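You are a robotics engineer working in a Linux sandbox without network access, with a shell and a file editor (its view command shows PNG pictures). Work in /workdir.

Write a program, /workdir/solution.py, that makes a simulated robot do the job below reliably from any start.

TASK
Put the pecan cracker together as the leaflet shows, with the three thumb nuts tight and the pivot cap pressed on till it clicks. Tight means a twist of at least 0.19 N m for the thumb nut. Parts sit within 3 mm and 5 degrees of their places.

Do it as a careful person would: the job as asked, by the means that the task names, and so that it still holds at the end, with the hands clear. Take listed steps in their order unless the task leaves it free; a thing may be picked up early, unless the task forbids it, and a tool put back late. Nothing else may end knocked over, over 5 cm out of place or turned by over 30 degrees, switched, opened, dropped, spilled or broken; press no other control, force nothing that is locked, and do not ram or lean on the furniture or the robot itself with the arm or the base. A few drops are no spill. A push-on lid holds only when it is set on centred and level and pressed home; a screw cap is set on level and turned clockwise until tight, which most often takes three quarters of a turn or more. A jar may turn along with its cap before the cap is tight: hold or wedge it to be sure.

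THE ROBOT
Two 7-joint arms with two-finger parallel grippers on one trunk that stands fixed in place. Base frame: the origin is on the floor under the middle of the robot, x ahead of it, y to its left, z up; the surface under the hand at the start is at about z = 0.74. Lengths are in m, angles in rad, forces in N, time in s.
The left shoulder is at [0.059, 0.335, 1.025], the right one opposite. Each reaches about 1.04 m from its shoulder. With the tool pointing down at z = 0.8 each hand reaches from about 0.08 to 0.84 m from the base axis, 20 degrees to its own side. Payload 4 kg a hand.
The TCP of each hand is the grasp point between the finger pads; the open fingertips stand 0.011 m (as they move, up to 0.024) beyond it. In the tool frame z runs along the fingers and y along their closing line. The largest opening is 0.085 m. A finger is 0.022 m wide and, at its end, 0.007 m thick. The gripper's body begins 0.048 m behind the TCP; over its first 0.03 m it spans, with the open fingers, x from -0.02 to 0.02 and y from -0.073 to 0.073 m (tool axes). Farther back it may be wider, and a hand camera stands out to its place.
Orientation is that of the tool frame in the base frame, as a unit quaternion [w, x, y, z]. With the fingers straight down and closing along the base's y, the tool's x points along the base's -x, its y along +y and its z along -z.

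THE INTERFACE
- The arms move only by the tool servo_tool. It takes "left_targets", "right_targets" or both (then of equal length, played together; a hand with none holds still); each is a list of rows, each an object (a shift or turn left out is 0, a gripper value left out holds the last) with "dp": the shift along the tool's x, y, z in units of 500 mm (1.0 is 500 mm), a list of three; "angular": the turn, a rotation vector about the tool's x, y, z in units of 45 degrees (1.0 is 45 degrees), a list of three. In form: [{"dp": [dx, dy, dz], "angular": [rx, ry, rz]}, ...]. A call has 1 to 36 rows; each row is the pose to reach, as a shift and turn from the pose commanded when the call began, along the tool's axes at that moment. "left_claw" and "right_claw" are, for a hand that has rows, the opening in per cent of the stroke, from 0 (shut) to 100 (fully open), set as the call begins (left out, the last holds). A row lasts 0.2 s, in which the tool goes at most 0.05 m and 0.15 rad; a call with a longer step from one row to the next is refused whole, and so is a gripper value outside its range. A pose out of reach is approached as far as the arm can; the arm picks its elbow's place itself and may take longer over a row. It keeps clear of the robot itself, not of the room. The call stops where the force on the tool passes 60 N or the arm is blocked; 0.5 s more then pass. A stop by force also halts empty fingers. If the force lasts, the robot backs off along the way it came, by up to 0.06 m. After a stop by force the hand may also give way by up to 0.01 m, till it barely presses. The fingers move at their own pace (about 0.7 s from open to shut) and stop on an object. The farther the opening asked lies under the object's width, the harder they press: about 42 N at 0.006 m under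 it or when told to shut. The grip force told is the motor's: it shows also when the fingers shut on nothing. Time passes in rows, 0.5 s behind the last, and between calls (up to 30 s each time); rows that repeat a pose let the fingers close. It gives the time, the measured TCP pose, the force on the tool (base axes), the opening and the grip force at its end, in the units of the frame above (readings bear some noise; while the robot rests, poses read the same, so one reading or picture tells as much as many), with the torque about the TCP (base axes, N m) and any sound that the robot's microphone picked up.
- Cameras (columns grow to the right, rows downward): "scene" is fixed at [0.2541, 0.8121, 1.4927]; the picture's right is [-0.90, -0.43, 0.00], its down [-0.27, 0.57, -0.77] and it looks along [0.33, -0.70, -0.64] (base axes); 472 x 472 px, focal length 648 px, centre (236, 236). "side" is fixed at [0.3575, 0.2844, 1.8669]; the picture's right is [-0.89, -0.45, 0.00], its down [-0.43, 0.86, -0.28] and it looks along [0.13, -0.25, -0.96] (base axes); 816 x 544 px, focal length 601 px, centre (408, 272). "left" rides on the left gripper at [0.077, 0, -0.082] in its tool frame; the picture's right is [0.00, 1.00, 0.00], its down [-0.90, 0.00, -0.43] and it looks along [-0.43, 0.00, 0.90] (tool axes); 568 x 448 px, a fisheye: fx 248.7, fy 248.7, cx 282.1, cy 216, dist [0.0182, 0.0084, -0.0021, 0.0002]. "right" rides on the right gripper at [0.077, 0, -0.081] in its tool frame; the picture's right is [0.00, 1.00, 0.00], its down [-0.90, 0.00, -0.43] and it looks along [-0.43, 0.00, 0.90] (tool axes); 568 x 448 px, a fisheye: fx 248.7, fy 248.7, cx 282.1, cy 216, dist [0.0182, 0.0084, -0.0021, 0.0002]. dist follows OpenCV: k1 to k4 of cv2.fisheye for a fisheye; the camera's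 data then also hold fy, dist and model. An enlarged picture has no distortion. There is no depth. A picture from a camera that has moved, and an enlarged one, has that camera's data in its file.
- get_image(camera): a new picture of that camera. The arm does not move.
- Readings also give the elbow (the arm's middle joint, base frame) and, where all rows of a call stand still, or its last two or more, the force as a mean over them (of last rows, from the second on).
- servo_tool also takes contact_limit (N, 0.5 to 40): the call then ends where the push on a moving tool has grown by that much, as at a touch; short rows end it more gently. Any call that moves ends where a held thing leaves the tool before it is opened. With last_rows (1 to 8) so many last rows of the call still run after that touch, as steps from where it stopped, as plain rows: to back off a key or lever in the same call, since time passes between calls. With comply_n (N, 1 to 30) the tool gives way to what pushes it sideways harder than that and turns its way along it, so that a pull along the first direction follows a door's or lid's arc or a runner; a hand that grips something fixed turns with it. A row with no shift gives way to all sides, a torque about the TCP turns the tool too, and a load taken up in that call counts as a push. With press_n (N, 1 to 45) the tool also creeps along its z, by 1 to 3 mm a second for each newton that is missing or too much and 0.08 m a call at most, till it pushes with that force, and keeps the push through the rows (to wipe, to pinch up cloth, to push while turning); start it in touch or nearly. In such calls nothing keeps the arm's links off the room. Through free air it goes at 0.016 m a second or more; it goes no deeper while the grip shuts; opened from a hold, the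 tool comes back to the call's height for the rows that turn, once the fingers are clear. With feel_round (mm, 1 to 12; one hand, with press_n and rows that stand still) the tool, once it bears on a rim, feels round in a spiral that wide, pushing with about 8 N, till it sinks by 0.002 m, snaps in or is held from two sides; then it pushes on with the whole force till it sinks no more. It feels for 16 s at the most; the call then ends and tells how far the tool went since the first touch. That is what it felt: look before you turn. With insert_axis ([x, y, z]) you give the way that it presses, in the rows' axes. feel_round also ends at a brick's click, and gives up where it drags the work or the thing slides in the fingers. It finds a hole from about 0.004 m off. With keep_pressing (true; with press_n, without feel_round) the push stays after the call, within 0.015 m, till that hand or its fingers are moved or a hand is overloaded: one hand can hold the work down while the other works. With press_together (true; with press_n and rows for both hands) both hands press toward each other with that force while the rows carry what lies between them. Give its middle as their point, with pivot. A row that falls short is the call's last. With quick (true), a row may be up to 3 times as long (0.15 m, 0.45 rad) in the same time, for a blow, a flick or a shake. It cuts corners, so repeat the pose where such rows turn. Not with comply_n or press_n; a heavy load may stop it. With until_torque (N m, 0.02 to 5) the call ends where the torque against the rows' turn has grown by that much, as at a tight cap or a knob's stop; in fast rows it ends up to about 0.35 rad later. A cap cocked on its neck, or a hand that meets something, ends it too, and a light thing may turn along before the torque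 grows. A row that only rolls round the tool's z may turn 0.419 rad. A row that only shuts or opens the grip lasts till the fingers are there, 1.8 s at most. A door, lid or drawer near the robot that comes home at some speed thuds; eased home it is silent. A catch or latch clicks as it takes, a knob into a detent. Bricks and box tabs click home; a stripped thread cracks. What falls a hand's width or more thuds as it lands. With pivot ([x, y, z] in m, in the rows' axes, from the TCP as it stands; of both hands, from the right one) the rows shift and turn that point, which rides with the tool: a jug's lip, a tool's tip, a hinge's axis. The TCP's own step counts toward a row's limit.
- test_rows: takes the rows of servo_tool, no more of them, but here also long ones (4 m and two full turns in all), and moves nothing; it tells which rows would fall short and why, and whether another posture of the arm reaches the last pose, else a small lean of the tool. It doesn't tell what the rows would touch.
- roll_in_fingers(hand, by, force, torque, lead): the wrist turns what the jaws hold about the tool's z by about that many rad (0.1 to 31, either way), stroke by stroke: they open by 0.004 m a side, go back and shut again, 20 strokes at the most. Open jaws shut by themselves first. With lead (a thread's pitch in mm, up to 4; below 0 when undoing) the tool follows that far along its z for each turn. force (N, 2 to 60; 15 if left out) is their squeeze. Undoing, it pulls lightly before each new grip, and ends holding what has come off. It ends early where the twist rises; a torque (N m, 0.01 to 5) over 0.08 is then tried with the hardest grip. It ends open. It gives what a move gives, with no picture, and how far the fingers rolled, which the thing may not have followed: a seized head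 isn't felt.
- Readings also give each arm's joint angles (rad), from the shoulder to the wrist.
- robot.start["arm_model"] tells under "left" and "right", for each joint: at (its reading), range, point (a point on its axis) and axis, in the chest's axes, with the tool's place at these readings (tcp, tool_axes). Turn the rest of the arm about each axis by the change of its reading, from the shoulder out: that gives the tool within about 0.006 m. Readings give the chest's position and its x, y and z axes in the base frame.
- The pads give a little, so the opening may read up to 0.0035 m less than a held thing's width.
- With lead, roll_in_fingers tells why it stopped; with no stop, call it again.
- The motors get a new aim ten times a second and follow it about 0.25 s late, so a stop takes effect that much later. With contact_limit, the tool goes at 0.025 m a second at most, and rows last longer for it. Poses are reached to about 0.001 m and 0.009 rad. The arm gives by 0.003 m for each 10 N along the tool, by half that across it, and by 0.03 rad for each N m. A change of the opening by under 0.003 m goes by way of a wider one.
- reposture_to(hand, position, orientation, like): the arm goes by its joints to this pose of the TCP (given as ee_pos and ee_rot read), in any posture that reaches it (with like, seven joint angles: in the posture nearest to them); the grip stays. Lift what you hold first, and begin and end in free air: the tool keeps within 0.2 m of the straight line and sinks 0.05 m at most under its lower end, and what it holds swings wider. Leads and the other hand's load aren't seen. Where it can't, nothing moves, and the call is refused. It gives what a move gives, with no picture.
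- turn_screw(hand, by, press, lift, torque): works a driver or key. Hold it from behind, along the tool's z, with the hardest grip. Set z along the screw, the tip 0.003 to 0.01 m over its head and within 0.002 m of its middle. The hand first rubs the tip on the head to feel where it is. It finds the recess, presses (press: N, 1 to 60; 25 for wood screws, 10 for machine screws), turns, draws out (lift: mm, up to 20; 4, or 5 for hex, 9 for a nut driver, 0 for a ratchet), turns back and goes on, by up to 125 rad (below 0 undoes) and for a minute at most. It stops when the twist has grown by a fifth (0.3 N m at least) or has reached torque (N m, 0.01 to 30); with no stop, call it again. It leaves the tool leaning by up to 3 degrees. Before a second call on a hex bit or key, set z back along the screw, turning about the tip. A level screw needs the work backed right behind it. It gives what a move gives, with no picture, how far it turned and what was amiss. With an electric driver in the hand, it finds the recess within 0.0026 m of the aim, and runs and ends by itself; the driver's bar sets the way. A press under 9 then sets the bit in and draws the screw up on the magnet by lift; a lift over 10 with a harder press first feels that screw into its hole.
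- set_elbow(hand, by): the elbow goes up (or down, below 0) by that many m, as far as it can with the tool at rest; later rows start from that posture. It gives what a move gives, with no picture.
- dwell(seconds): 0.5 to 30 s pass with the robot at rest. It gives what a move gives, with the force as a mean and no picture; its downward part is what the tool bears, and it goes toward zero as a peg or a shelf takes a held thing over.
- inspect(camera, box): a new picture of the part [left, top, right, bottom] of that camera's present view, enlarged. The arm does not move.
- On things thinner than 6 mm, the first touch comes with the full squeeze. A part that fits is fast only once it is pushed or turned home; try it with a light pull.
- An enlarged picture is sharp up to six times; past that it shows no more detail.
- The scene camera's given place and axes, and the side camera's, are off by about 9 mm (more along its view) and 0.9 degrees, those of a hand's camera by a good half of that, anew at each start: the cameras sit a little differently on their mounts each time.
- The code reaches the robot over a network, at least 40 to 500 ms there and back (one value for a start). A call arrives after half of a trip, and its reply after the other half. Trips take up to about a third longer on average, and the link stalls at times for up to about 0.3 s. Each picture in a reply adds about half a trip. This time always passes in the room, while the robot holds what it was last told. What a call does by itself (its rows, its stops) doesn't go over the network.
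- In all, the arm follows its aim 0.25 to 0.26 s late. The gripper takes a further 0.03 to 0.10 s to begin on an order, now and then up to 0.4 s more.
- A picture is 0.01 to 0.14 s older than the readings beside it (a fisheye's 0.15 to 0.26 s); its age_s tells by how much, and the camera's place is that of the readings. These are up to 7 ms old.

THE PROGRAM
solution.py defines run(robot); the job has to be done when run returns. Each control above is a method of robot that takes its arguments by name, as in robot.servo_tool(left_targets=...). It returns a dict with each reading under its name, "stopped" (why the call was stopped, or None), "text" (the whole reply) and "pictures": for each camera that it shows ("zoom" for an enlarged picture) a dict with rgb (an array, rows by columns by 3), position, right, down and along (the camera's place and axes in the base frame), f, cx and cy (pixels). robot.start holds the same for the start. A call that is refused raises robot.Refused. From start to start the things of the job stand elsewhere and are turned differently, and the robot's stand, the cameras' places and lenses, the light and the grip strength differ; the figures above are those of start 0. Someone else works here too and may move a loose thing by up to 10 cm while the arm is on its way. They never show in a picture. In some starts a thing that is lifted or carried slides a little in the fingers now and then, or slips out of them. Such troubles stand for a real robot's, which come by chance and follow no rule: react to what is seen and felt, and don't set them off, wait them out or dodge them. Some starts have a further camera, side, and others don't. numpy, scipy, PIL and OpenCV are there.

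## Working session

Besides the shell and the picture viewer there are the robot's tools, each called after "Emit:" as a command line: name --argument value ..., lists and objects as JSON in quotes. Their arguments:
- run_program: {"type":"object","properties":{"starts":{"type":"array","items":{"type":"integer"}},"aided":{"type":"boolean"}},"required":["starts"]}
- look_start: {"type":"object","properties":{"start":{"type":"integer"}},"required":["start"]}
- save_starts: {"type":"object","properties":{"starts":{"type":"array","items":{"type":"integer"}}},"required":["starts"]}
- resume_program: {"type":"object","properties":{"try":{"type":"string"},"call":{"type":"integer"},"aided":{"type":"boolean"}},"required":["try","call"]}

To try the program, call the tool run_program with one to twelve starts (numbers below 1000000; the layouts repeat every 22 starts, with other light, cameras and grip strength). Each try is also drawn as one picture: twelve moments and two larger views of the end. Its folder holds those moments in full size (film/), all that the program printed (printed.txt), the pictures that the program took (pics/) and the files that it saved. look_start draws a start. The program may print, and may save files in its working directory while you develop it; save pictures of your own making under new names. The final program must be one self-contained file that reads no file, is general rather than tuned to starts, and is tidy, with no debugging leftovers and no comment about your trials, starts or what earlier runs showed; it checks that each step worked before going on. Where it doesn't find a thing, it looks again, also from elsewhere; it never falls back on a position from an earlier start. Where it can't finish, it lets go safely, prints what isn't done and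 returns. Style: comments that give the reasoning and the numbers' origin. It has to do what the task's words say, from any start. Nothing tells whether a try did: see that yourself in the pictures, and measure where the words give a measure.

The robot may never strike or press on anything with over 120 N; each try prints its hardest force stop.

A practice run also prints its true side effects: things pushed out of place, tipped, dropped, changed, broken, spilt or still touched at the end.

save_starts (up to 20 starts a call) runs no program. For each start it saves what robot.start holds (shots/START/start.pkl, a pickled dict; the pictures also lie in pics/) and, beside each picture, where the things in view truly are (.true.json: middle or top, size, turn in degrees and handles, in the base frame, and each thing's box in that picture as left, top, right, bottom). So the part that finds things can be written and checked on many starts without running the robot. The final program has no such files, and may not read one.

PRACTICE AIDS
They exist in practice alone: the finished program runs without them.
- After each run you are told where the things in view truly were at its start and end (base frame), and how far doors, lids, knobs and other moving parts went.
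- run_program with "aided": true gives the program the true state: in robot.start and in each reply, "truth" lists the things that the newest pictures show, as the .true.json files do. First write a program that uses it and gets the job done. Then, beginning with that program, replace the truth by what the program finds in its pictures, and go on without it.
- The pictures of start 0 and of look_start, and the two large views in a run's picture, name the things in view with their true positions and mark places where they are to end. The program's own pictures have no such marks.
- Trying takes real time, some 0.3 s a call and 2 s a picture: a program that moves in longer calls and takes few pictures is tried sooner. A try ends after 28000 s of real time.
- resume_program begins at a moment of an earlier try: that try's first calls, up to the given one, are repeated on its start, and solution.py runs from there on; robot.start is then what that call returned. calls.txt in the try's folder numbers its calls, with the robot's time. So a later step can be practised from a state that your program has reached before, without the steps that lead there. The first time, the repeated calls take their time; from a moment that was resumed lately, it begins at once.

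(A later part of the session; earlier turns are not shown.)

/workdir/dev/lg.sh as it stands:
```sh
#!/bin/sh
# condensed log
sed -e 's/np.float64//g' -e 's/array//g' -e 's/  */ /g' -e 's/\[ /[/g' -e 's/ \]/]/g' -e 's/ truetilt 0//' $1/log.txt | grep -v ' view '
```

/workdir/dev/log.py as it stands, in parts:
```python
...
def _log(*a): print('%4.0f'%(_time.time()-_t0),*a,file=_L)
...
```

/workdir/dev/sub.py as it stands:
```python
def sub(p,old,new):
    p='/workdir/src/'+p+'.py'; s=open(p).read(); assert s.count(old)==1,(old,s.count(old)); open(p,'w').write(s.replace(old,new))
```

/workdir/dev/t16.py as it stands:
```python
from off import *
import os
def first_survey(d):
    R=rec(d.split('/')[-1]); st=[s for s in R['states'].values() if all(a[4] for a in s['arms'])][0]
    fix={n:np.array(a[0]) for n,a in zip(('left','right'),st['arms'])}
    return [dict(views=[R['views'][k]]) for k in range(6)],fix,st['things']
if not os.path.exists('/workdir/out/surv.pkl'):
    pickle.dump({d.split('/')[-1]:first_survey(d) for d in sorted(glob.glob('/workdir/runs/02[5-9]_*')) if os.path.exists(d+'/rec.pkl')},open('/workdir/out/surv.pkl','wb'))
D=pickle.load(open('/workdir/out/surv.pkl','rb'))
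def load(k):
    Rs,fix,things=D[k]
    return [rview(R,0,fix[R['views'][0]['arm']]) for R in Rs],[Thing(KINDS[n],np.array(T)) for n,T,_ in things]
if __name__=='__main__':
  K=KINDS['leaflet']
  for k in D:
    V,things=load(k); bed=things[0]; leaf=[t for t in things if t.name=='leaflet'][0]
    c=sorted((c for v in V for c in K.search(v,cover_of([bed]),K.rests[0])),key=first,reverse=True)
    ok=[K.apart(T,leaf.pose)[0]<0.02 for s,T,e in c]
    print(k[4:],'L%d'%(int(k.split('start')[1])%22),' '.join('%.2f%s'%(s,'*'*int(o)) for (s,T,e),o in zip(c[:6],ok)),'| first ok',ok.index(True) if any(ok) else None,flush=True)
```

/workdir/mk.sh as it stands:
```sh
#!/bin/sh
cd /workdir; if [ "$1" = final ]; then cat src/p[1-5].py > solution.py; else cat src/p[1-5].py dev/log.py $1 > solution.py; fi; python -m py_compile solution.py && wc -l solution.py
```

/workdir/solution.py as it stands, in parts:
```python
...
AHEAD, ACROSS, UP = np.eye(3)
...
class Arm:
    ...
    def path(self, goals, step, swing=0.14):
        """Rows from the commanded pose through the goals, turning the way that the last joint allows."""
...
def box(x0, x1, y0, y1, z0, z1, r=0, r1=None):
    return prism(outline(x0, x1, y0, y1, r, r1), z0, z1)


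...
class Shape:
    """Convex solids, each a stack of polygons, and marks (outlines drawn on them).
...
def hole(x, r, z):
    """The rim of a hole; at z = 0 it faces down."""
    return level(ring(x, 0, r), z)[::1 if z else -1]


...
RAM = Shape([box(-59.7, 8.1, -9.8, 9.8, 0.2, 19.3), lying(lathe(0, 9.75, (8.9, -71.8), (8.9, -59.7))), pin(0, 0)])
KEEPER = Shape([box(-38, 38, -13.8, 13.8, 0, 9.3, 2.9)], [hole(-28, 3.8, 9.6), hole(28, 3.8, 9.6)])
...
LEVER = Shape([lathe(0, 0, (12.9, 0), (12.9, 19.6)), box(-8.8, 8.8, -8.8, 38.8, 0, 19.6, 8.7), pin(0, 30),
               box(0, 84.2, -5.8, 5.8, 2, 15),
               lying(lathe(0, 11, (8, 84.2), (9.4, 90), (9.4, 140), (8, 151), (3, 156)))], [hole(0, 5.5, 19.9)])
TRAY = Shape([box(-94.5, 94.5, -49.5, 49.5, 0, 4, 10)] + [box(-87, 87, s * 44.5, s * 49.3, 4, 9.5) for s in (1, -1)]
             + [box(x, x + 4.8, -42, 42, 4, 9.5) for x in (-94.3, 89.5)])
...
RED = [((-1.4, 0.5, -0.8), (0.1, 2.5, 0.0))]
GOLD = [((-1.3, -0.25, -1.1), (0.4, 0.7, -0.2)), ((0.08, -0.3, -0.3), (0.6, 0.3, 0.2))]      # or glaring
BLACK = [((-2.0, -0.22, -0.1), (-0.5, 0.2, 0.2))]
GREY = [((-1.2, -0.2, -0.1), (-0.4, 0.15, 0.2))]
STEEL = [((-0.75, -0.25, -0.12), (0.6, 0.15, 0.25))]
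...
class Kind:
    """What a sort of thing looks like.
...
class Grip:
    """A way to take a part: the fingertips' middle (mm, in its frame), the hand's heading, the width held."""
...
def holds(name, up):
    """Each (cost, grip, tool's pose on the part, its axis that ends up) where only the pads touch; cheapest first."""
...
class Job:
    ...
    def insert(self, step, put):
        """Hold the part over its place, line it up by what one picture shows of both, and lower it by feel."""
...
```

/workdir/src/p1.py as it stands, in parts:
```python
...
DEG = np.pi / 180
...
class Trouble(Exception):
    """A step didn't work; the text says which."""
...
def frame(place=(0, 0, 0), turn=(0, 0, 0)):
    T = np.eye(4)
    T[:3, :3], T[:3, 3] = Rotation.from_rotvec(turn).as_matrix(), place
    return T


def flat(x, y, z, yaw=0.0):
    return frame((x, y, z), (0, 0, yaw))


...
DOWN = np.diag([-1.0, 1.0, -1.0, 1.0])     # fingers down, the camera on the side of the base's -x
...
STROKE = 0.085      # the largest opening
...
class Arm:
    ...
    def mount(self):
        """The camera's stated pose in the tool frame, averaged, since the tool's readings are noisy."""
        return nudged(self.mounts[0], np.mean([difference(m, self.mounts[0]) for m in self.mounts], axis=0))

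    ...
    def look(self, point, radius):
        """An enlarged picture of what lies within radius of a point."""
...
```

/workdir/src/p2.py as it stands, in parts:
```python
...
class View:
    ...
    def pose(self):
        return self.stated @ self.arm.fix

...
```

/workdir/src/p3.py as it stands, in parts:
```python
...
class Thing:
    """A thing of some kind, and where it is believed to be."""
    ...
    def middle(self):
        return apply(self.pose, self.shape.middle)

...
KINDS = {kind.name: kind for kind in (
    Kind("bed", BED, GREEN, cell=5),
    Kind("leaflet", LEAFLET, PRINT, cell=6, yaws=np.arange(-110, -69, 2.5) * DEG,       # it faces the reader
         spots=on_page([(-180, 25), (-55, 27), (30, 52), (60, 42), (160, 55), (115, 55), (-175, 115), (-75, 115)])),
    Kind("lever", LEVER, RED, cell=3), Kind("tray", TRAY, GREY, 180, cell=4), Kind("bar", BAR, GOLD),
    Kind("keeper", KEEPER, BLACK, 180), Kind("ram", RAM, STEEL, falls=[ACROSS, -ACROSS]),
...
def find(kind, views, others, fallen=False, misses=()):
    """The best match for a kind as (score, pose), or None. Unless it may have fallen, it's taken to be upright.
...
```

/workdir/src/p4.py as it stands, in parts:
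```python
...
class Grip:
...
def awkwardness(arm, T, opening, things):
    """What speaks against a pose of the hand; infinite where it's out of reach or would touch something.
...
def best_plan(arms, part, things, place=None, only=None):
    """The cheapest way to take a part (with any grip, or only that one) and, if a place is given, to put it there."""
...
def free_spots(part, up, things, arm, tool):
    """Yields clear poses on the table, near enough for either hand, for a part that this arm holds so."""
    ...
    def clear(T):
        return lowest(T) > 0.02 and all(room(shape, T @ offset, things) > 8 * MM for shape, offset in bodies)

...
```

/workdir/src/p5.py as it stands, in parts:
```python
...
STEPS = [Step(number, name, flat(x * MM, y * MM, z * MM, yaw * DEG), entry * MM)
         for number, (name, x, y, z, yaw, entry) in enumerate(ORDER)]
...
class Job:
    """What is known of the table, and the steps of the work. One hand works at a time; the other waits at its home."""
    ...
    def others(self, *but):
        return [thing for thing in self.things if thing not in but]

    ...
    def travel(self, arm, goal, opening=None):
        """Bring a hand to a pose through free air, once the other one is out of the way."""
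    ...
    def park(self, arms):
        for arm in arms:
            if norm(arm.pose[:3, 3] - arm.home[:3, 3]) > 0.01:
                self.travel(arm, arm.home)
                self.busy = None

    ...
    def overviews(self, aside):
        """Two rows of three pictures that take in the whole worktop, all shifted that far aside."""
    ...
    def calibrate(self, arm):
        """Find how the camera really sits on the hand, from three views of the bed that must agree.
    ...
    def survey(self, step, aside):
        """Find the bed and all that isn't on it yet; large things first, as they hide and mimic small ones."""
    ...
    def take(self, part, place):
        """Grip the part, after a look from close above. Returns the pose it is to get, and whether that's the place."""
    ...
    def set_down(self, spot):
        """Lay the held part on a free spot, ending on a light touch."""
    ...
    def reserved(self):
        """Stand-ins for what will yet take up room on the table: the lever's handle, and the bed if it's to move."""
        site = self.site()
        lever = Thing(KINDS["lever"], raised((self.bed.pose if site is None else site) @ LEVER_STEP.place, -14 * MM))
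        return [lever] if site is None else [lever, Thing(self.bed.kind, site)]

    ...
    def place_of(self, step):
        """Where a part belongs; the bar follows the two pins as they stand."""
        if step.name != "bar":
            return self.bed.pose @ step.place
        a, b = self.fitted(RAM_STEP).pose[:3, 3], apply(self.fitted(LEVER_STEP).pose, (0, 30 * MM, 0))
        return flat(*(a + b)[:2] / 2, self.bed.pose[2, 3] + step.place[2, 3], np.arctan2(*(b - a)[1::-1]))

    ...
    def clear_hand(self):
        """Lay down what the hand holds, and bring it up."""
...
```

Emit:
run_program --starts '[421,559,8,558,506]' --aided true

```text
start 421: the program ran to its end; ended at 29 s after 7 calls; force stops 0; side effects: none; picture: runs/038_start421/film.png
truly, at the start (base frame, m): cracker bed middle [0.648, 0.07, 0.769], turned -87.0 degrees; anvil block middle [0.458, 0.072, 0.753], turned 89.0 degrees; ram middle [0.555, 0.358, 0.76], turned 103.0 degrees; keeper plate middle [0.719, 0.332, 0.745], turned -137.0 degrees; cracker lever middle [0.765, -0.015, 0.76], turned -89.0 degrees; connecting bar middle [0.498, -0.08, 0.745], turned 93.0 degrees; shell guard middle [0.506, 0.174, 0.76], turned 142.0 degrees; thumb nut middle [0.677, -0.163, 0.747], turned -45.0 degrees; thumb nut middle [0.745, -0.348, 0.747], turned 72.0 degrees; thumb nut middle [0.859, -0.216, 0.747], turned -10.0 degrees; pivot cap middle [0.407, -0.042, 0.748], turned -64.0 degrees; parts tray middle [0.55, -0.29, 0.745], turned -90.0 degrees
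truly, at the end (base frame, m): cracker bed middle [0.648, 0.07, 0.769], turned -87.0 degrees; anvil block middle [0.458, 0.072, 0.753], turned 89.0 degrees; ram middle [0.555, 0.358, 0.76], turned 103.0 degrees; keeper plate middle [0.719, 0.332, 0.745], turned -137.0 degrees; cracker lever middle [0.765, -0.015, 0.76], turned -89.0 degrees; connecting bar middle [0.498, -0.08, 0.745], turned 93.0 degrees; shell guard middle [0.506, 0.174, 0.76], turned 142.0 degrees; thumb nut middle [0.677, -0.163, 0.747], turned -45.0 degrees; thumb nut middle [0.745, -0.348, 0.747], turned 72.0 degrees; thumb nut middle [0.859, -0.216, 0.747], turned -10.0 degrees; pivot cap middle [0.407, -0.042, 0.748], turned -64.0 degrees; parts tray middle [0.55, -0.29, 0.745], turned -90.0 degrees

start 559: the program ran to its end; ended at 28 s after 7 calls; force stops 0; side effects: none; picture: runs/038_start559/film.png
truly, at the start (base frame, m): cracker bed middle [0.532, 0.185, 0.769], turned 0.0 degrees; anvil block middle [0.644, 0.318, 0.753], turned 141.0 degrees; ram middle [0.749, 0.107, 0.76], turned 77.0 degrees; keeper plate middle [0.84, 0.397, 0.745], turned 176.0 degrees; cracker lever middle [0.763, -0.084, 0.76], turned -72.0 degrees; connecting bar middle [0.655, 0.022, 0.745], turned 109.0 degrees; shell guard middle [0.492, 0.348, 0.76], turned 102.0 degrees; thumb nut middle [0.729, -0.22, 0.747], turned 73.0 degrees; thumb nut middle [0.664, -0.091, 0.747], turned 138.0 degrees; thumb nut middle [0.409, -0.185, 0.747], turned 153.0 degrees; pivot cap middle [0.665, -0.29, 0.748], turned -30.0 degrees; parts tray middle [0.55, -0.19, 0.745], turned -90.0 degrees
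truly, at the end (base frame, m): cracker bed middle [0.532, 0.185, 0.769], turned 0.0 degrees; anvil block middle [0.644, 0.318, 0.753], turned 141.0 degrees; ram middle [0.749, 0.107, 0.76], turned 77.0 degrees; keeper plate middle [0.84, 0.397, 0.745], turned 176.0 degrees; cracker lever middle [0.763, -0.084, 0.76], turned -72.0 degrees; connecting bar middle [0.655, 0.022, 0.745], turned 109.0 degrees; shell guard middle [0.492, 0.348, 0.76], turned 102.0 degrees; thumb nut middle [0.729, -0.22, 0.747], turned 73.0 degrees; thumb nut middle [0.664, -0.091, 0.747], turned 138.0 degrees; thumb nut middle [0.409, -0.185, 0.747], turned 153.0 degrees; pivot cap middle [0.665, -0.29, 0.748], turned -30.0 degrees; parts tray middle [0.55, -0.19, 0.745], turned -90.0 degrees

start 8: the program ran to its end; ended at 29 s after 7 calls; force stops 0; side effects: none; picture: runs/038_start8/film.png
truly, at the start (base frame, m): cracker bed middle [0.495, -0.074, 0.769], turned 16.0 degrees; anvil block middle [0.726, 0.244, 0.753], turned -109.0 degrees; ram middle [0.566, 0.281, 0.76], turned -104.0 degrees; keeper plate middle [0.735, 0.051, 0.745], turned 66.0 degrees; cracker lever middle [0.785, -0.465, 0.76], turned -109.0 degrees; connecting bar middle [0.445, -0.44, 0.745], turned 94.0 degrees; shell guard middle [0.738, -0.047, 0.76], turned 110.0 degrees; thumb nut middle [0.589, -0.225, 0.747], turned -132.0 degrees; thumb nut middle [0.698, -0.249, 0.747], turned -61.0 degrees; thumb nut middle [0.62, -0.296, 0.749], turned 83.0 degrees; pivot cap middle [0.468, -0.244, 0.748], turned -44.0 degrees; parts tray middle [0.577, -0.366, 0.745], turned -76.0 degrees
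truly, at the end (base frame, m): cracker bed middle [0.495, -0.074, 0.769], turned 16.0 degrees; anvil block middle [0.726, 0.244, 0.753], turned -109.0 degrees; ram middle [0.566, 0.281, 0.76], turned -104.0 degrees; keeper plate middle [0.735, 0.051, 0.745], turned 66.0 degrees; cracker lever middle [0.785, -0.465, 0.76], turned -109.0 degrees; connecting bar middle [0.445, -0.44, 0.745], turned 94.0 degrees; shell guard middle [0.738, -0.047, 0.76], turned 110.0 degrees; thumb nut middle [0.589, -0.225, 0.747], turned -132.0 degrees; thumb nut middle [0.698, -0.249, 0.747], turned -61.0 degrees; thumb nut middle [0.62, -0.296, 0.749], turned 83.0 degrees; pivot cap middle [0.468, -0.244, 0.748], turned -44.0 degrees

start 558: the program ran to its end; ended at 37 s after 7 calls; force stops 0; side effects: none; picture: runs/038_start558/film.png
truly, at the start (base frame, m): cracker bed middle [0.495, -0.074, 0.769], turned 16.0 degrees; anvil block middle [0.726, 0.244, 0.753], turned -109.0 degrees; ram middle [0.566, 0.281, 0.76], turned -104.0 degrees; keeper plate middle [0.735, 0.051, 0.745], turned 66.0 degrees; cracker lever middle [0.785, -0.465, 0.76], turned -109.0 degrees; connecting bar middle [0.445, -0.44, 0.745], turned 94.0 degrees; shell guard middle [0.738, -0.047, 0.76], turned 110.0 degrees; thumb nut middle [0.589, -0.225, 0.747], turned -132.0 degrees; thumb nut middle [0.698, -0.249, 0.747], turned -61.0 degrees; thumb nut middle [0.62, -0.296, 0.749], turned 83.0 degrees; pivot cap middle [0.468, -0.244, 0.748], turned -44.0 degrees; parts tray middle [0.577, -0.366, 0.745], turned -76.0 degrees
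truly, at the end (base frame, m): cracker bed middle [0.495, -0.074, 0.769], turned 16.0 degrees; anvil block middle [0.726, 0.244, 0.753], turned -109.0 degrees; ram middle [0.566, 0.281, 0.76], turned -104.0 degrees; keeper plate middle [0.735, 0.051, 0.745], turned 66.0 degrees; cracker lever middle [0.785, -0.465, 0.76], turned -109.0 degrees; connecting bar middle [0.445, -0.44, 0.745], turned 94.0 degrees; shell guard middle [0.738, -0.047, 0.76], turned 110.0 degrees; thumb nut middle [0.589, -0.225, 0.747], turned -132.0 degrees; thumb nut middle [0.698, -0.249, 0.747], turned -61.0 degrees; thumb nut middle [0.62, -0.296, 0.749], turned 83.0 degrees; pivot cap middle [0.468, -0.244, 0.748], turned -44.0 degrees

start 506: the program ran to its end; ended at 35 s after 7 calls; force stops 0; side effects: none; picture: runs/038_start506/film.png
truly, at the start (base frame, m): cracker bed middle [0.65, 0.063, 0.769], turned -35.0 degrees; anvil block middle [0.714, 0.292, 0.753], turned -170.0 degrees; ram middle [0.78, 0.267, 0.76], turned -97.0 degrees; keeper plate middle [0.628, 0.243, 0.745], turned -116.0 degrees; cracker lever middle [0.806, -0.291, 0.76], turned -176.0 degrees; connecting bar middle [0.503, -0.113, 0.745], turned -34.0 degrees; shell guard middle [0.674, 0.396, 0.76], turned -59.0 degrees; thumb nut middle [0.672, -0.109, 0.747], turned 39.0 degrees; thumb nut middle [0.401, -0.224, 0.747], turned 168.0 degrees; thumb nut middle [0.462, -0.214, 0.747], turned 15.0 degrees; pivot cap middle [0.597, -0.137, 0.748], turned 15.0 degrees; parts tray middle [0.55, -0.29, 0.745], turned -90.0 degrees
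truly, at the end (base frame, m): cracker bed middle [0.65, 0.063, 0.769], turned -35.0 degrees; anvil block middle [0.714, 0.292, 0.753], turned -170.0 degrees; ram middle [0.78, 0.267, 0.76], turned -97.0 degrees; keeper plate middle [0.628, 0.243, 0.745], turned -116.0 degrees; cracker lever middle [0.806, -0.291, 0.76], turned -176.0 degrees; connecting bar middle [0.503, -0.113, 0.745], turned -34.0 degrees; shell guard middle [0.674, 0.396, 0.76], turned -59.0 degrees; thumb nut middle [0.672, -0.109, 0.747], turned 39.0 degrees; thumb nut middle [0.401, -0.224, 0.747], turned 168.0 degrees; thumb nut middle [0.462, -0.214, 0.747], turned 15.0 degrees; pivot cap middle [0.597, -0.137, 0.748], turned 15.0 degrees; parts tray middle [0.55, -0.29, 0.745], turned -90.0 degrees
```

```bash
cd /workdir && for s in 421 559 8 558 506; do echo == $s; sh dev/lg.sh runs/038_start$s | grep -E "START|STRAIGHT|HOME|MID|TEXT|rror" | cut -c1-200; done
```

```text
== 421
 0 START left [2.4 -0.77 1.39 1.48 0.77 1.76 2.25] True
 0 START right [-0.01 0.55 -0.62 1.37 0.32 1.32 2.52] False
 10 STRAIGHTEN left [2.4 -0.77 1.39 1.48 0.77 1.76 2.25] [0.47 0.28 1.08] [-0.65 0.14 -0.36 1.61 0.05 1.4 2.73] None
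 15 HOME left [-0.65 0.14 -0.36 1.61 0.05 1.4 2.73] False
 15 HOME right [-0.68 0.14 -0.39 1.61 0.05 1.4 2.72] False
 18 MID left [0.4 0.86 -0.59 0.52 0.31 1.99 2.41]
 25 MID right [0.37 0.84 -0.62 0.58 0.32 1.95 2.4]
== 559
 0 START left [2.35 -0.84 1.41 1.66 0.83 1.62 2.19] True
 0 START right [0.07 0.39 -0.64 1.47 0.23 1.36 2.42] False
 7 STRAIGHTEN left [2.35 -0.84 1.41 1.66 0.83 1.62 2.19] [0.46 0.29 1.02] [-0.67 0.14 -0.38 1.61 0.06 1.41 2.72] None
 12 HOME left [-0.67 0.13 -0.38 1.61 0.05 1.4 2.73] False
 12 HOME right [-0.6 0.13 -0.3 1.62 0.04 1.4 2.74] False
 15 MID left [0.38 0.85 -0.61 0.55 0.31 1.97 2.4]
 21 MID right [0.39 0.84 -0.56 0.56 0.28 1.97 2.42]
== 8
 0 START left [0.42 0.48 -0.29 1.45 0.14 1.24 2.42] False
 0 START right [2.1 -0.69 1.38 1.68 0.68 1.61 2.39] True
 10 STRAIGHTEN right [2.1 -0.69 1.38 1.68 0.68 1.61 2.39] [0.43 -0.33 1.06] [-0.66 0.14 -0.37 1.61 0.05 1.4 2.72] None
 12 HOME left [-0.3 0.12 0.06 1.62 -0.01 1.4 2.79] False
 12 HOME right [-0.66 0.14 -0.36 1.61 0.04 1.4 2.74] False
 16 MID left [0.46 0.82 -0.26 0.55 0.07 1.96 2.5]
 23 MID right [0.38 0.84 -0.6 0.56 0.31 1.96 2.4]
== 558
 0 START left [0.3 0.62 -0.41 0.97 0.24 1.59 2.5] False
 0 START right [0.68 0.45 1.11 1.64 -0.41 1.32 -2.64] True
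 18 STRAIGHTEN right [0.68 0.45 1.11 1.64 -0.41 1.32 -2.64] [0.48 -0.36 1.01] [-0.65 0.14 -0.36 1.61 0.05 1.4 2.73] None
 20 HOME left [-0.47 0.12 -0.14 1.61 0.01 1.41 2.77] False
 20 HOME right [-0.65 0.14 -0.36 1.61 0.05 1.4 2.73] False
 24 MID left [0.42 0.84 -0.45 0.53 0.2 1.98 2.45]
 30 MID right [0.38 0.84 -0.6 0.57 0.3 1.96 2.4]
== 506
 0 START left [-0.82 0.09 -0.02 1.65 0. 1.41 -2.34] True
 0 START right [-0.08 0.52 -0.69 1.36 0.33 1.38 2.54] False
 11 STRAIGHTEN left [-0.82 0.09 -0.02 1.65 0. 1.41 -2.34] [0.3 0.58 1.08] [-0.67 0.14 -0.38 1.61 0.05 1.4 2.72] None
 15 HOME left [-0.67 0.14 -0.38 1.61 0.05 1.4 2.72] False
 15 HOME right [-0.73 0.14 -0.46 1.61 0.07 1.4 2.71] False
 18 MID left [0.38 0.85 -0.61 0.56 0.31 1.97 2.4]
 24 MID right [0.36 0.85 -0.66 0.57 0.35 1.96 2.38]
```

```bash
cd /workdir && awk '$2>700 && $2<830' runs/032_start415/calls.txt | tr '\n' ';'; cat > dev/e41.py <<'E'
from sub import sub
sub('p2','''KEEPER = Shape([box(-38, 38, -13.8, 13.8, 0, 9.3, 2.9)], [hole(-28, 3.8, 9.6), hole(28, 3.8, 9.6)])
BAR = Shape([box(-39.9, 39.7, -9.35, 9.35, 0, 9.45, 4.5, 9.3)], [hole(-30, 4.7, 10), hole(30, 4.7, 10)])
''','''KEEPER = Shape([box(-38, 38, -13.8, 13.8, 0, 9.3, 2.9)], [hole(x, 3.8, z) for x in (-28, 28) for z in (0, 9.6)])
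BAR = Shape([box(-39.9, 39.7, -9.35, 9.35, 0, 9.45, 4.5, 9.3)], [hole(x, 4.7, z) for x in (-30, 30) for z in (0, 10)])
''')
sub('p3','''    Kind("lever", LEVER, RED, cell=3), Kind("tray", TRAY, GREY, 180, cell=4), Kind("bar", BAR, GOLD),
    Kind("keeper", KEEPER, BLACK, 180), Kind("ram", RAM, STEEL, falls=[ACROSS, -ACROSS]),
''','''    Kind("lever", LEVER, RED, cell=3), Kind("tray", TRAY, GREY, 180, cell=4),
    Kind("bar", BAR, GOLD, falls=[ACROSS]), Kind("keeper", KEEPER, BLACK, 180, falls=[ACROSS]),     # on their edges
    Kind("ram", RAM, STEEL, falls=[ACROSS, -ACROSS]),
''')
sub('p4','''    "guard": [Grip((0, 0, 18), 0, 45.8)''','''    "keeper": [Grip((0, 0, 4.6), 90, 75.8)],
    "bar": [Grip((0, 0, 4.7), 90, 79.6)],
    "guard": [Grip((0, 0, 18), 0, 45.8)''')
E
cd dev && python e41.py; cd ..; ./mk.sh final; python - <<'E'
import sys; sys.path.insert(0,'/workdir')
from solution import *
for n in 'keeper','bar':
    for o in holds(n,(0.,1.,0.))[:6]: print(n,round(o[0],1),np.round(o[2][:3,3]*1e3,1),np.round(o[2][:3,2],2),o[3])
E
sed -n 1,60p dev/t19.py 2>/dev/null | head -5; ls out/*.py
```

```text
189 700.5 s servo_tool;190 702.1 s servo_tool;191 704.0 s servo_tool;192 704.4 s inspect;193 710.1 s servo_tool;194 710.4 s inspect;195 712.1 s servo_tool;196 715.4 s servo_tool;197 717.3 s servo_tool;198 719.9 s servo_tool;199 721.5 s servo_tool;200 723.2 s servo_tool;201 732.0 s servo_tool;202 733.5 s servo_tool;203 733.8 s inspect;204 737.0 s servo_tool;205 737.4 s inspect;206 741.0 s servo_tool;207 746.0 s servo_tool;208 746.3 s inspect;209 749.4 s servo_tool;210 749.7 s inspect;211 753.6 s servo_tool;212 754.0 s inspect;213 757.3 s servo_tool;214 757.6 s inspect;215 762.9 s servo_tool;216 767.4 s servo_tool;217 767.8 s inspect;218 799.4 s servo_tool;219 801.0 s servo_tool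;220 804.5 s servo_tool;221 804.8 s inspect;222 808.2 s servo_tool;223 808.5 s inspect;224 812.6 s servo_tool;225 813.0 s inspect;226 816.0 s servo_tool;227 816.4 s inspect;228 821.3 s servo_tool;229 825.2 s servo_tool;230 825.6 s inspect;231 828.8 s servo_tool;232 829.2 s inspect;1529 solution.py
keeper 0 [ 0.   4.3 19.8] [ 0.   -0.42 -0.91] [ 0. -0.  1.]
keeper 8.0 [0.  5.5 4.6] [ 0. -1.  0.] [0. 1. 0.]
keeper 8.0 [0.  5.5 4.6] [ 0. -1.  0.] [0. 1. 0.]
keeper 8.8 [0.  5.5 4.2] [ 0.   -1.    0.07] [0. 1. 0.]
keeper 8.8 [0.  5.5 5. ] [ 0.   -1.   -0.07] [0. 1. 0.]
keeper 8.8 [0.  5.5 5. ] [ 0.   -1.   -0.07] [0. 1. 0.]
bar 0 [ 0.   8.1 18.4] [ 0.   -0.42 -0.91] [ 0. -0.  1.]
bar 8.0 [0.  5.6 4.7] [ 0. -1.  0.] [0. 1. 0.]
bar 8.0 [0.  5.6 4.7] [ 0. -1.  0.] [0. 1. 0.]
bar 8.8 [0.  6.4 4.4] [ 0.   -1.    0.07] [0. 1. 0.]
bar 8.8 [0.  6.4 5. ] [ 0.   -1.   -0.07] [0. 1. 0.]
bar 8.8 [0.  6.4 5. ] [ 0.   -1.   -0.07] [0. 1. 0.]
from t16 import *
import json
def replay(un,lg):
    Rs,fix,things=first_survey('/workdir/runs/'+lg); W=[]
    for f,R in zip(sorted(glob.glob('/workdir/runs/%s/pics/*_zoom.png'%un))[:6],Rs):
out/b1.py
out/b2.py
out/b421.py
out/final_030.py
out/final_032.py
out/p5_old.py
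out/res.py
out/tumble.py
```

```bash
cd /workdir && cat out/tumble.py; cat > out/r415.py <<'E'

def _run(robot):
    start=dict(robot.start); start.setdefault('arm_model',{n:{'point':[[0.059,s*0.335,0],[0,0,0]]} for n,s in(('left',1),('right',-1))})
    start['pictures']={n:robot.get_image(camera=n)['pictures'][n] for n in('left','right')}
    class P:
        def __getattr__(s,k): return start if k=='start' else getattr(robot,k)
    job=Job(P()); job.busy=job.arms[0]
    views=job.overviews(0)
    found=max(filter(None,(find(KINDS['bed'],[v],[]) for v in views)),key=first)
    job.bed=Thing(KINDS['bed'],found[1]); job.things=[job.bed]
    for a in job.arms: job.calibrate(a)
    for s in STEPS[:3]:
        t=Thing(KINDS[s.name],job.place_of(s)); t.step=s; job.things.append(t)
    job.dropped.add('keeper')
    job.survey(STEPS[3],0)
    k=next(t for t in job.things if t.name=='keeper'); a=job.arms[0]
    n=k.pose[:3,2]
    for s in 1,-1:
        yaw=np.arctan2(*(s*n)[1::-1])
        T=flat(*(k.middle[:2]-0.03*s*n[:2]),0.815,yaw)@frame(turn=(0,-15*DEG,0))@DOWN
        try:
            job.travel(a,T,STROKE); a.look(k.middle,0.045)
        except Trouble as e: _log(e)
    steps,failures=list(STEPS[3:5]),0
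    while failures<6:
        try:
            job.clear_hand()
            if failures: job.survey(steps[0],aside=(0,0.04,-0.04)[failures%3])
            while steps:
                job.mount(steps[0]); steps,failures=steps[1:],0
            job.park(job.arms); break
        except Trouble as t: print('Trouble',t); failures+=1
E
./mk.sh out/r415.py
```

```text
_holds=holds; _TM={}; _done=set(); _fetch=Job.fetch
def holds(name,up):
    if _TM.get('name')!=name: return _holds(name,up)
    to=_TM['to']
    return [(0,g,t,np.array(to)) for c,g,t,then in _holds(name,to) if c==0 and then@np.array(up)>.5]
def _f(job,step):
    k=KINDS[step.name]
    if len(k.rests)>1 and (step.number not in _done) and step.number!=5:
        _done.add(step.number); rng=np.random.default_rng(int(job.bed.pose[0,3]*1e6)+step.number)
        loose=[t for t in job.things if t.kind is k and not t.step]
        if loose:
            part=min(loose,key=lambda t:norm(t.middle-job.place_of(step)[:3,3]))
            ups=[Thing(k,r).side_up for r in k.rests[1:]]; to=ups[rng.integers(len(ups))]
            if step.number==1: to=ups[0]
            chain=[ups[-1],to] if to[2]<0 else [to]
            _log('TUMBLE',step.name,chain)
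            try:
                if best_plan(job.arms,part,job.others(part)).cost>1 or part.middle[0]>.55: job.set_down(job.take(part,None)[0])
                for to in chain:
                    _TM.update(name=step.name,to=to)
                    p=best_plan(job.arms,part,job.others(part))
                    if not p.arm: _log('NO TUMBLE'); break
                    spot=next(free_spots(part,p.up,job.others(part)+[job.lever_room()],p.arm,p.tool),None)
                    if spot is None: _log('NO TUMBLE SPOT'); break
                    job.plan=lambda *a:(best_plan(job.arms,part,job.others(part))._replace(put=spot),False)
                    try: job.set_down(job.take(part,None)[0])
                    finally: del job.plan
            finally: _TM.clear(); job.dropped.add(step.name)
            raise Trouble('tumbled')
    return _fetch(job,step)
Job.fetch=_f
1652 solution.py
```

Emit:
resume_program --try "032_start415" --call 200 --aided true

```text
start 415: the program ran to its end; ended at 1300 s after 160 calls; force stops 2, the hardest at 79 N; side effects: none; picture: runs/039_start415/film.png
truly, at the start (base frame, m): cracker bed middle [0.65, -0.096, 0.769], turned -178.0 degrees; anvil block middle [0.459, 0.088, 0.753], turned -104.0 degrees; ram middle [0.742, 0.031, 0.76], turned 26.0 degrees; keeper plate middle [0.637, 0.116, 0.745], turned 90.0 degrees; cracker lever middle [0.785, -0.413, 0.76], turned -15.0 degrees; connecting bar middle [0.59, -0.474, 0.745], turned -9.0 degrees; shell guard middle [0.621, 0.236, 0.76], turned 35.0 degrees; thumb nut middle [0.594, -0.309, 0.747], turned 36.0 degrees; thumb nut middle [0.669, -0.199, 0.747], turned 139.0 degrees; thumb nut middle [0.756, -0.317, 0.747], turned -45.0 degrees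; pivot cap middle [0.472, -0.259, 0.752], turned 148.0 degrees; parts tray middle [0.426, -0.303, 0.745], turned -103.0 degrees
truly, at the end (base frame, m): cracker bed middle [0.65, -0.096, 0.769], turned -178.0 degrees; anvil block middle [0.758, -0.104, 0.767], turned -178.0 degrees; ram middle [0.742, 0.031, 0.76], turned 26.0 degrees; keeper plate middle [0.661, -0.107, 0.78], turned -178.0 degrees; cracker lever middle [0.785, -0.413, 0.76], turned -15.0 degrees; connecting bar middle [0.59, -0.474, 0.745], turned -9.0 degrees; shell guard middle [0.621, 0.236, 0.76], turned 35.0 degrees; thumb nut middle [0.661, -0.135, 0.792], turned -100.0 degrees; thumb nut middle [0.684, -0.182, 0.747], turned 108.0 degrees; thumb nut middle [0.756, -0.317, 0.747], turned -45.0 degrees; pivot cap middle [0.459, -0.252, 0.752], turned 138.0 degrees; parts tray middle [0.404, -0.286, 0.745], turned -113.0 degrees
Trouble the keeper slipped out of the fingers
```

```bash
cd /workdir && sh dev/lg.sh runs/039_start415 | grep -vE "^ *[0-9]+ (play|fit#)" | cut -c1-220 | head -70; echo; sh dev/lg.sh runs/039_start415 | grep -E "STOP" | grep -v "changed by as much" | cut -c1-260 | head; head -3 runs/039_start415/calls.txt; ls runs/039_start415
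```

```text
 693 STRAIGHTEN left [-1.57 0.68 -1.88 1.62 0.63 1.74 2.13] [0.34 0.5 1.1] [-0.7 0.15 -0.41 1.6 0.06 1.41 2.72] None
 708 STRAIGHTEN right [1.57 0.55 1.96 2.33 -0.67 0.76 -2.48] [0.38 -0.34 0.95] [-0.65 0.13 -0.36 1.61 0.05 1.4 2.73] None
 742 find bed None 
 743 find bed None 
 743 find bed ('0.88', ([650.96, -91.96, 773.25]), '-178') err [1.15 3.72 3.23] yaw -0
 745 find bed ('0.85', ([650.26, -93.13, 773.05]), '-178') err [0.04 2.57 3.03] yaw -0
 746 find bed None 
 746 find bed None 
 746 CALIBRATE left call 16
 770 CALIBRATE right call 22
 799 SURVEY keeper call 29
 840 SEE_FALLEN_IN keeper call 43
 854 find leaflet ('0.77', ([939.09, -98.29, 871.96]), '-88') 
 857 find lever ('0.86', ([785.75, -413.09, 759.79]), '-15') err [0.73 0.47 -0.09] yaw -0
 861 find tray ('0.77', ([404.61, -285.28, 744.32]), '67') err [0.6 0.71 -0.43] yaw 0
 864 find bar ('0.93', ([590.69, -474.11, 744.91]), '-10') err [0.79 -0.13 -0.09] yaw -1
 873 find keeper ('0.87', ([636.09, 116.43, 744.69]), '1') err [-0.91 0.44 -0.11] yaw 1
 876 find guard ('0.99', ([619.81, 236.8 , 759.96]), '35') err [-1.18 0.81 0.11] yaw 0
 878 find nut ('0.94', ([594.87, -308.79, 747.47]), '-1') err [0.87 0.21 -0.1] yaw 0
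 880 find nut ('0.87', ([683.57, -181.87, 747.56]), '-3') err [-0.43 0.13 -0.01] yaw 0
 882 find cap ('0.82', ([458.4 , -250.44, 751.62]), '-0') err [-0.6 1.55 -0.1] yaw 0
 924 CLEAR_HAND call 52
 927 MOUNT keeper call 54
 927 PLAN keeper right grip 1 tilt 4 cost 4.7 direct
 941 find keeper ('0.99', ([637.31, 116.66, 744.64]), '1') err [0.31 0.66 -0.16] yaw 1
 949 INSERT keeper call 60
 955 TEXT right joints allow a turn about the tool's z of: [2.094, -4.538] | stops so far: 2, the hardest at 79 N | stopped in row 12 (right hand): the held thing left the tool; the commanded pose is now the measured one
 955 TROUBLE the keeper slipped out of the fingers
 955 CLEAR_HAND call 61
 957 SURVEY keeper call 63
 995 SEE_FALLEN_IN keeper call 76
1008 find lever ('0.80', ([786. , -412.81, 759.81]), '-15') err [0.97 0.76 -0.08] yaw -0
1012 find tray ('0.76', ([404.96, -285.14, 744.4]), '67') err [0.96 0.85 -0.35] yaw -0
1015 find bar ('0.92', ([591.01, -474.02, 744.88]), '-10') err [1.1 -0.04 -0.12] yaw -1
1024 find keeper ('0.87', ([641.17, 69.68, 744.67]), '20') err [4.17 -46.32 -0.13] yaw 20
1025 find guard ('0.95', ([619.7 , 236.7 , 759.89]), '35') err [-1.3 0.71 0.04] yaw 0
1027 find nut ('0.92', ([756.04, -316.79, 747.57]), '0') err [0.04 0.21 -0.01] yaw 0
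1028 find nut ('0.96', ([595.1 , -308.84, 747.49]), '-0') err [1.1 0.16 -0.08] yaw 0
1030 find cap ('0.80', ([458.98, -251.13, 751.72]), '-0') err [-0.02 0.87 -0.] yaw 0
1030 MOUNT keeper call 79
1031 PLAN keeper right grip 1 tilt 0 cost 3.5 direct
1054 find keeper ('0.99', ([642.69, 69.7 , 744.63]), '20') err [5.69 -46.3 -0.17] yaw 20
1061 INSERT keeper call 84
1089 CHECK keeper call 91
1093 MOUNT nut call 93
1093 PLAN nut right grip 0 tilt 0 cost 1.1 direct
1106 INSERT nut call 98
1139 TIGHTEN nut call 106
1426 WRING 0.30 [-1, 0, 17, 30]
1434 END

 955 play r 20 t=963 goal [660.9 -106.7 829.5] off [-11.25 100.73 -10.7] 41.7 open 0.0 G25 F [0.2 -1.6 -0.8] M [0.09 0.01 -0.01] q567 -0.2 1.3 -1.1 STOP row 12 (right hand): held thing left tool; commanded pose is 
1412 play r 25 t=1283 goal [661.6 -135.4 810.9] off [-0.05 -0.65 0.29] 166.9 open 25.4 G34 F [-1. -0.4 -0.4] M [-0.02 -0.05 -0.13] q567 0.5 1.2 1.2 until=0.15 STOP row 4 (right hand): torque grew by amount asked; commanded p 
1 3.8 s servo_tool
2 7.0 s servo_tool
3 7.2 s inspect
calls.txt
film
film.png
log.txt
pics
printed.txt
rec.pkl
solution.py
```

View /workdir/runs/039_start415/film.png

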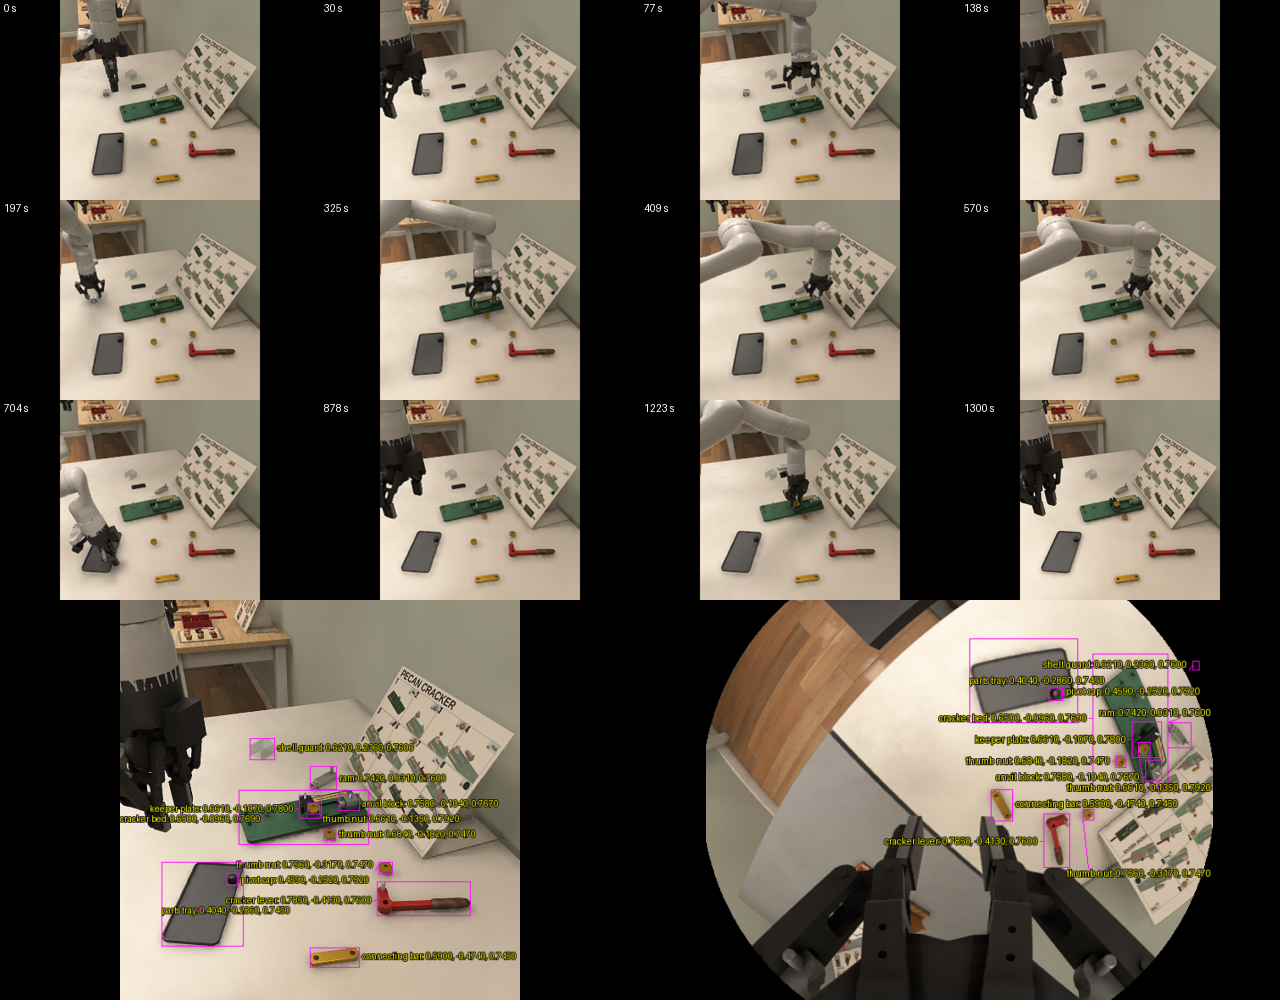

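```bash
cd /workdir && cat > out/tumble2.py <<'E'

_holds=holds; _TM={}; _done=set(); _fetch=Job.fetch
def holds(name,up):
    if _TM.get('name')!=name: return _holds(name,up)
    to=_TM['to']
    return [(0,g,t,np.array(to)) for c,g,t,then in _holds(name,to) if c==0 and then@np.array(up)>.5]
def _f(job,step):
    k=KINDS[step.name]
    if step.name in('keeper','bar') and step.number not in _done:
        loose=[t for t in job.things if t.kind is k and not t.step]
        if loose:
            part=loose[0]; to=Thing(k,k.rests[1]).side_up
            _log('TUMBLE',step.name,to)
            try:
                for attempt in range(3):
                    _TM.update(name=step.name,to=to)
                    p=best_plan(job.arms,part,job.others(part))
                    if p.arm: break
                    _TM.clear(); job.set_down(job.take(part,None)[0])
                _done.add(step.number)
                spot=p.arm and next(free_spots(part,p.up,job.others(part)+job.reserved(),p.arm,p.tool),None)
                if spot is None: _log('NO TUMBLE')
                else:
                    job.plan=lambda *a:(best_plan(job.arms,part,job.others(part))._replace(put=spot),False)
                    try: job.set_down(job.take(part,None)[0])
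                    finally: del job.plan
                    n=part.pose[:3,2]; a=job.busy
                    for s in 1,-1:
                        T=flat(*(part.middle[:2]-0.04*s*n[:2]),0.825,np.arctan2(*(s*n)[1::-1]))@frame(turn=(0,-12*DEG,0))@DOWN
                        if awkwardness(a,T,STROKE,job.things)<np.inf:
                            job.travel(a,T,STROKE); _log('FACE',step.name,s,a.look(part.middle,0.045).n)
            finally: _TM.clear(); job.dropped.add(step.name)
            raise Trouble('tumbled')
    return _fetch(job,step)
Job.fetch=_f
E
./mk.sh out/tumble2.py
```

```text
1655 solution.py
```

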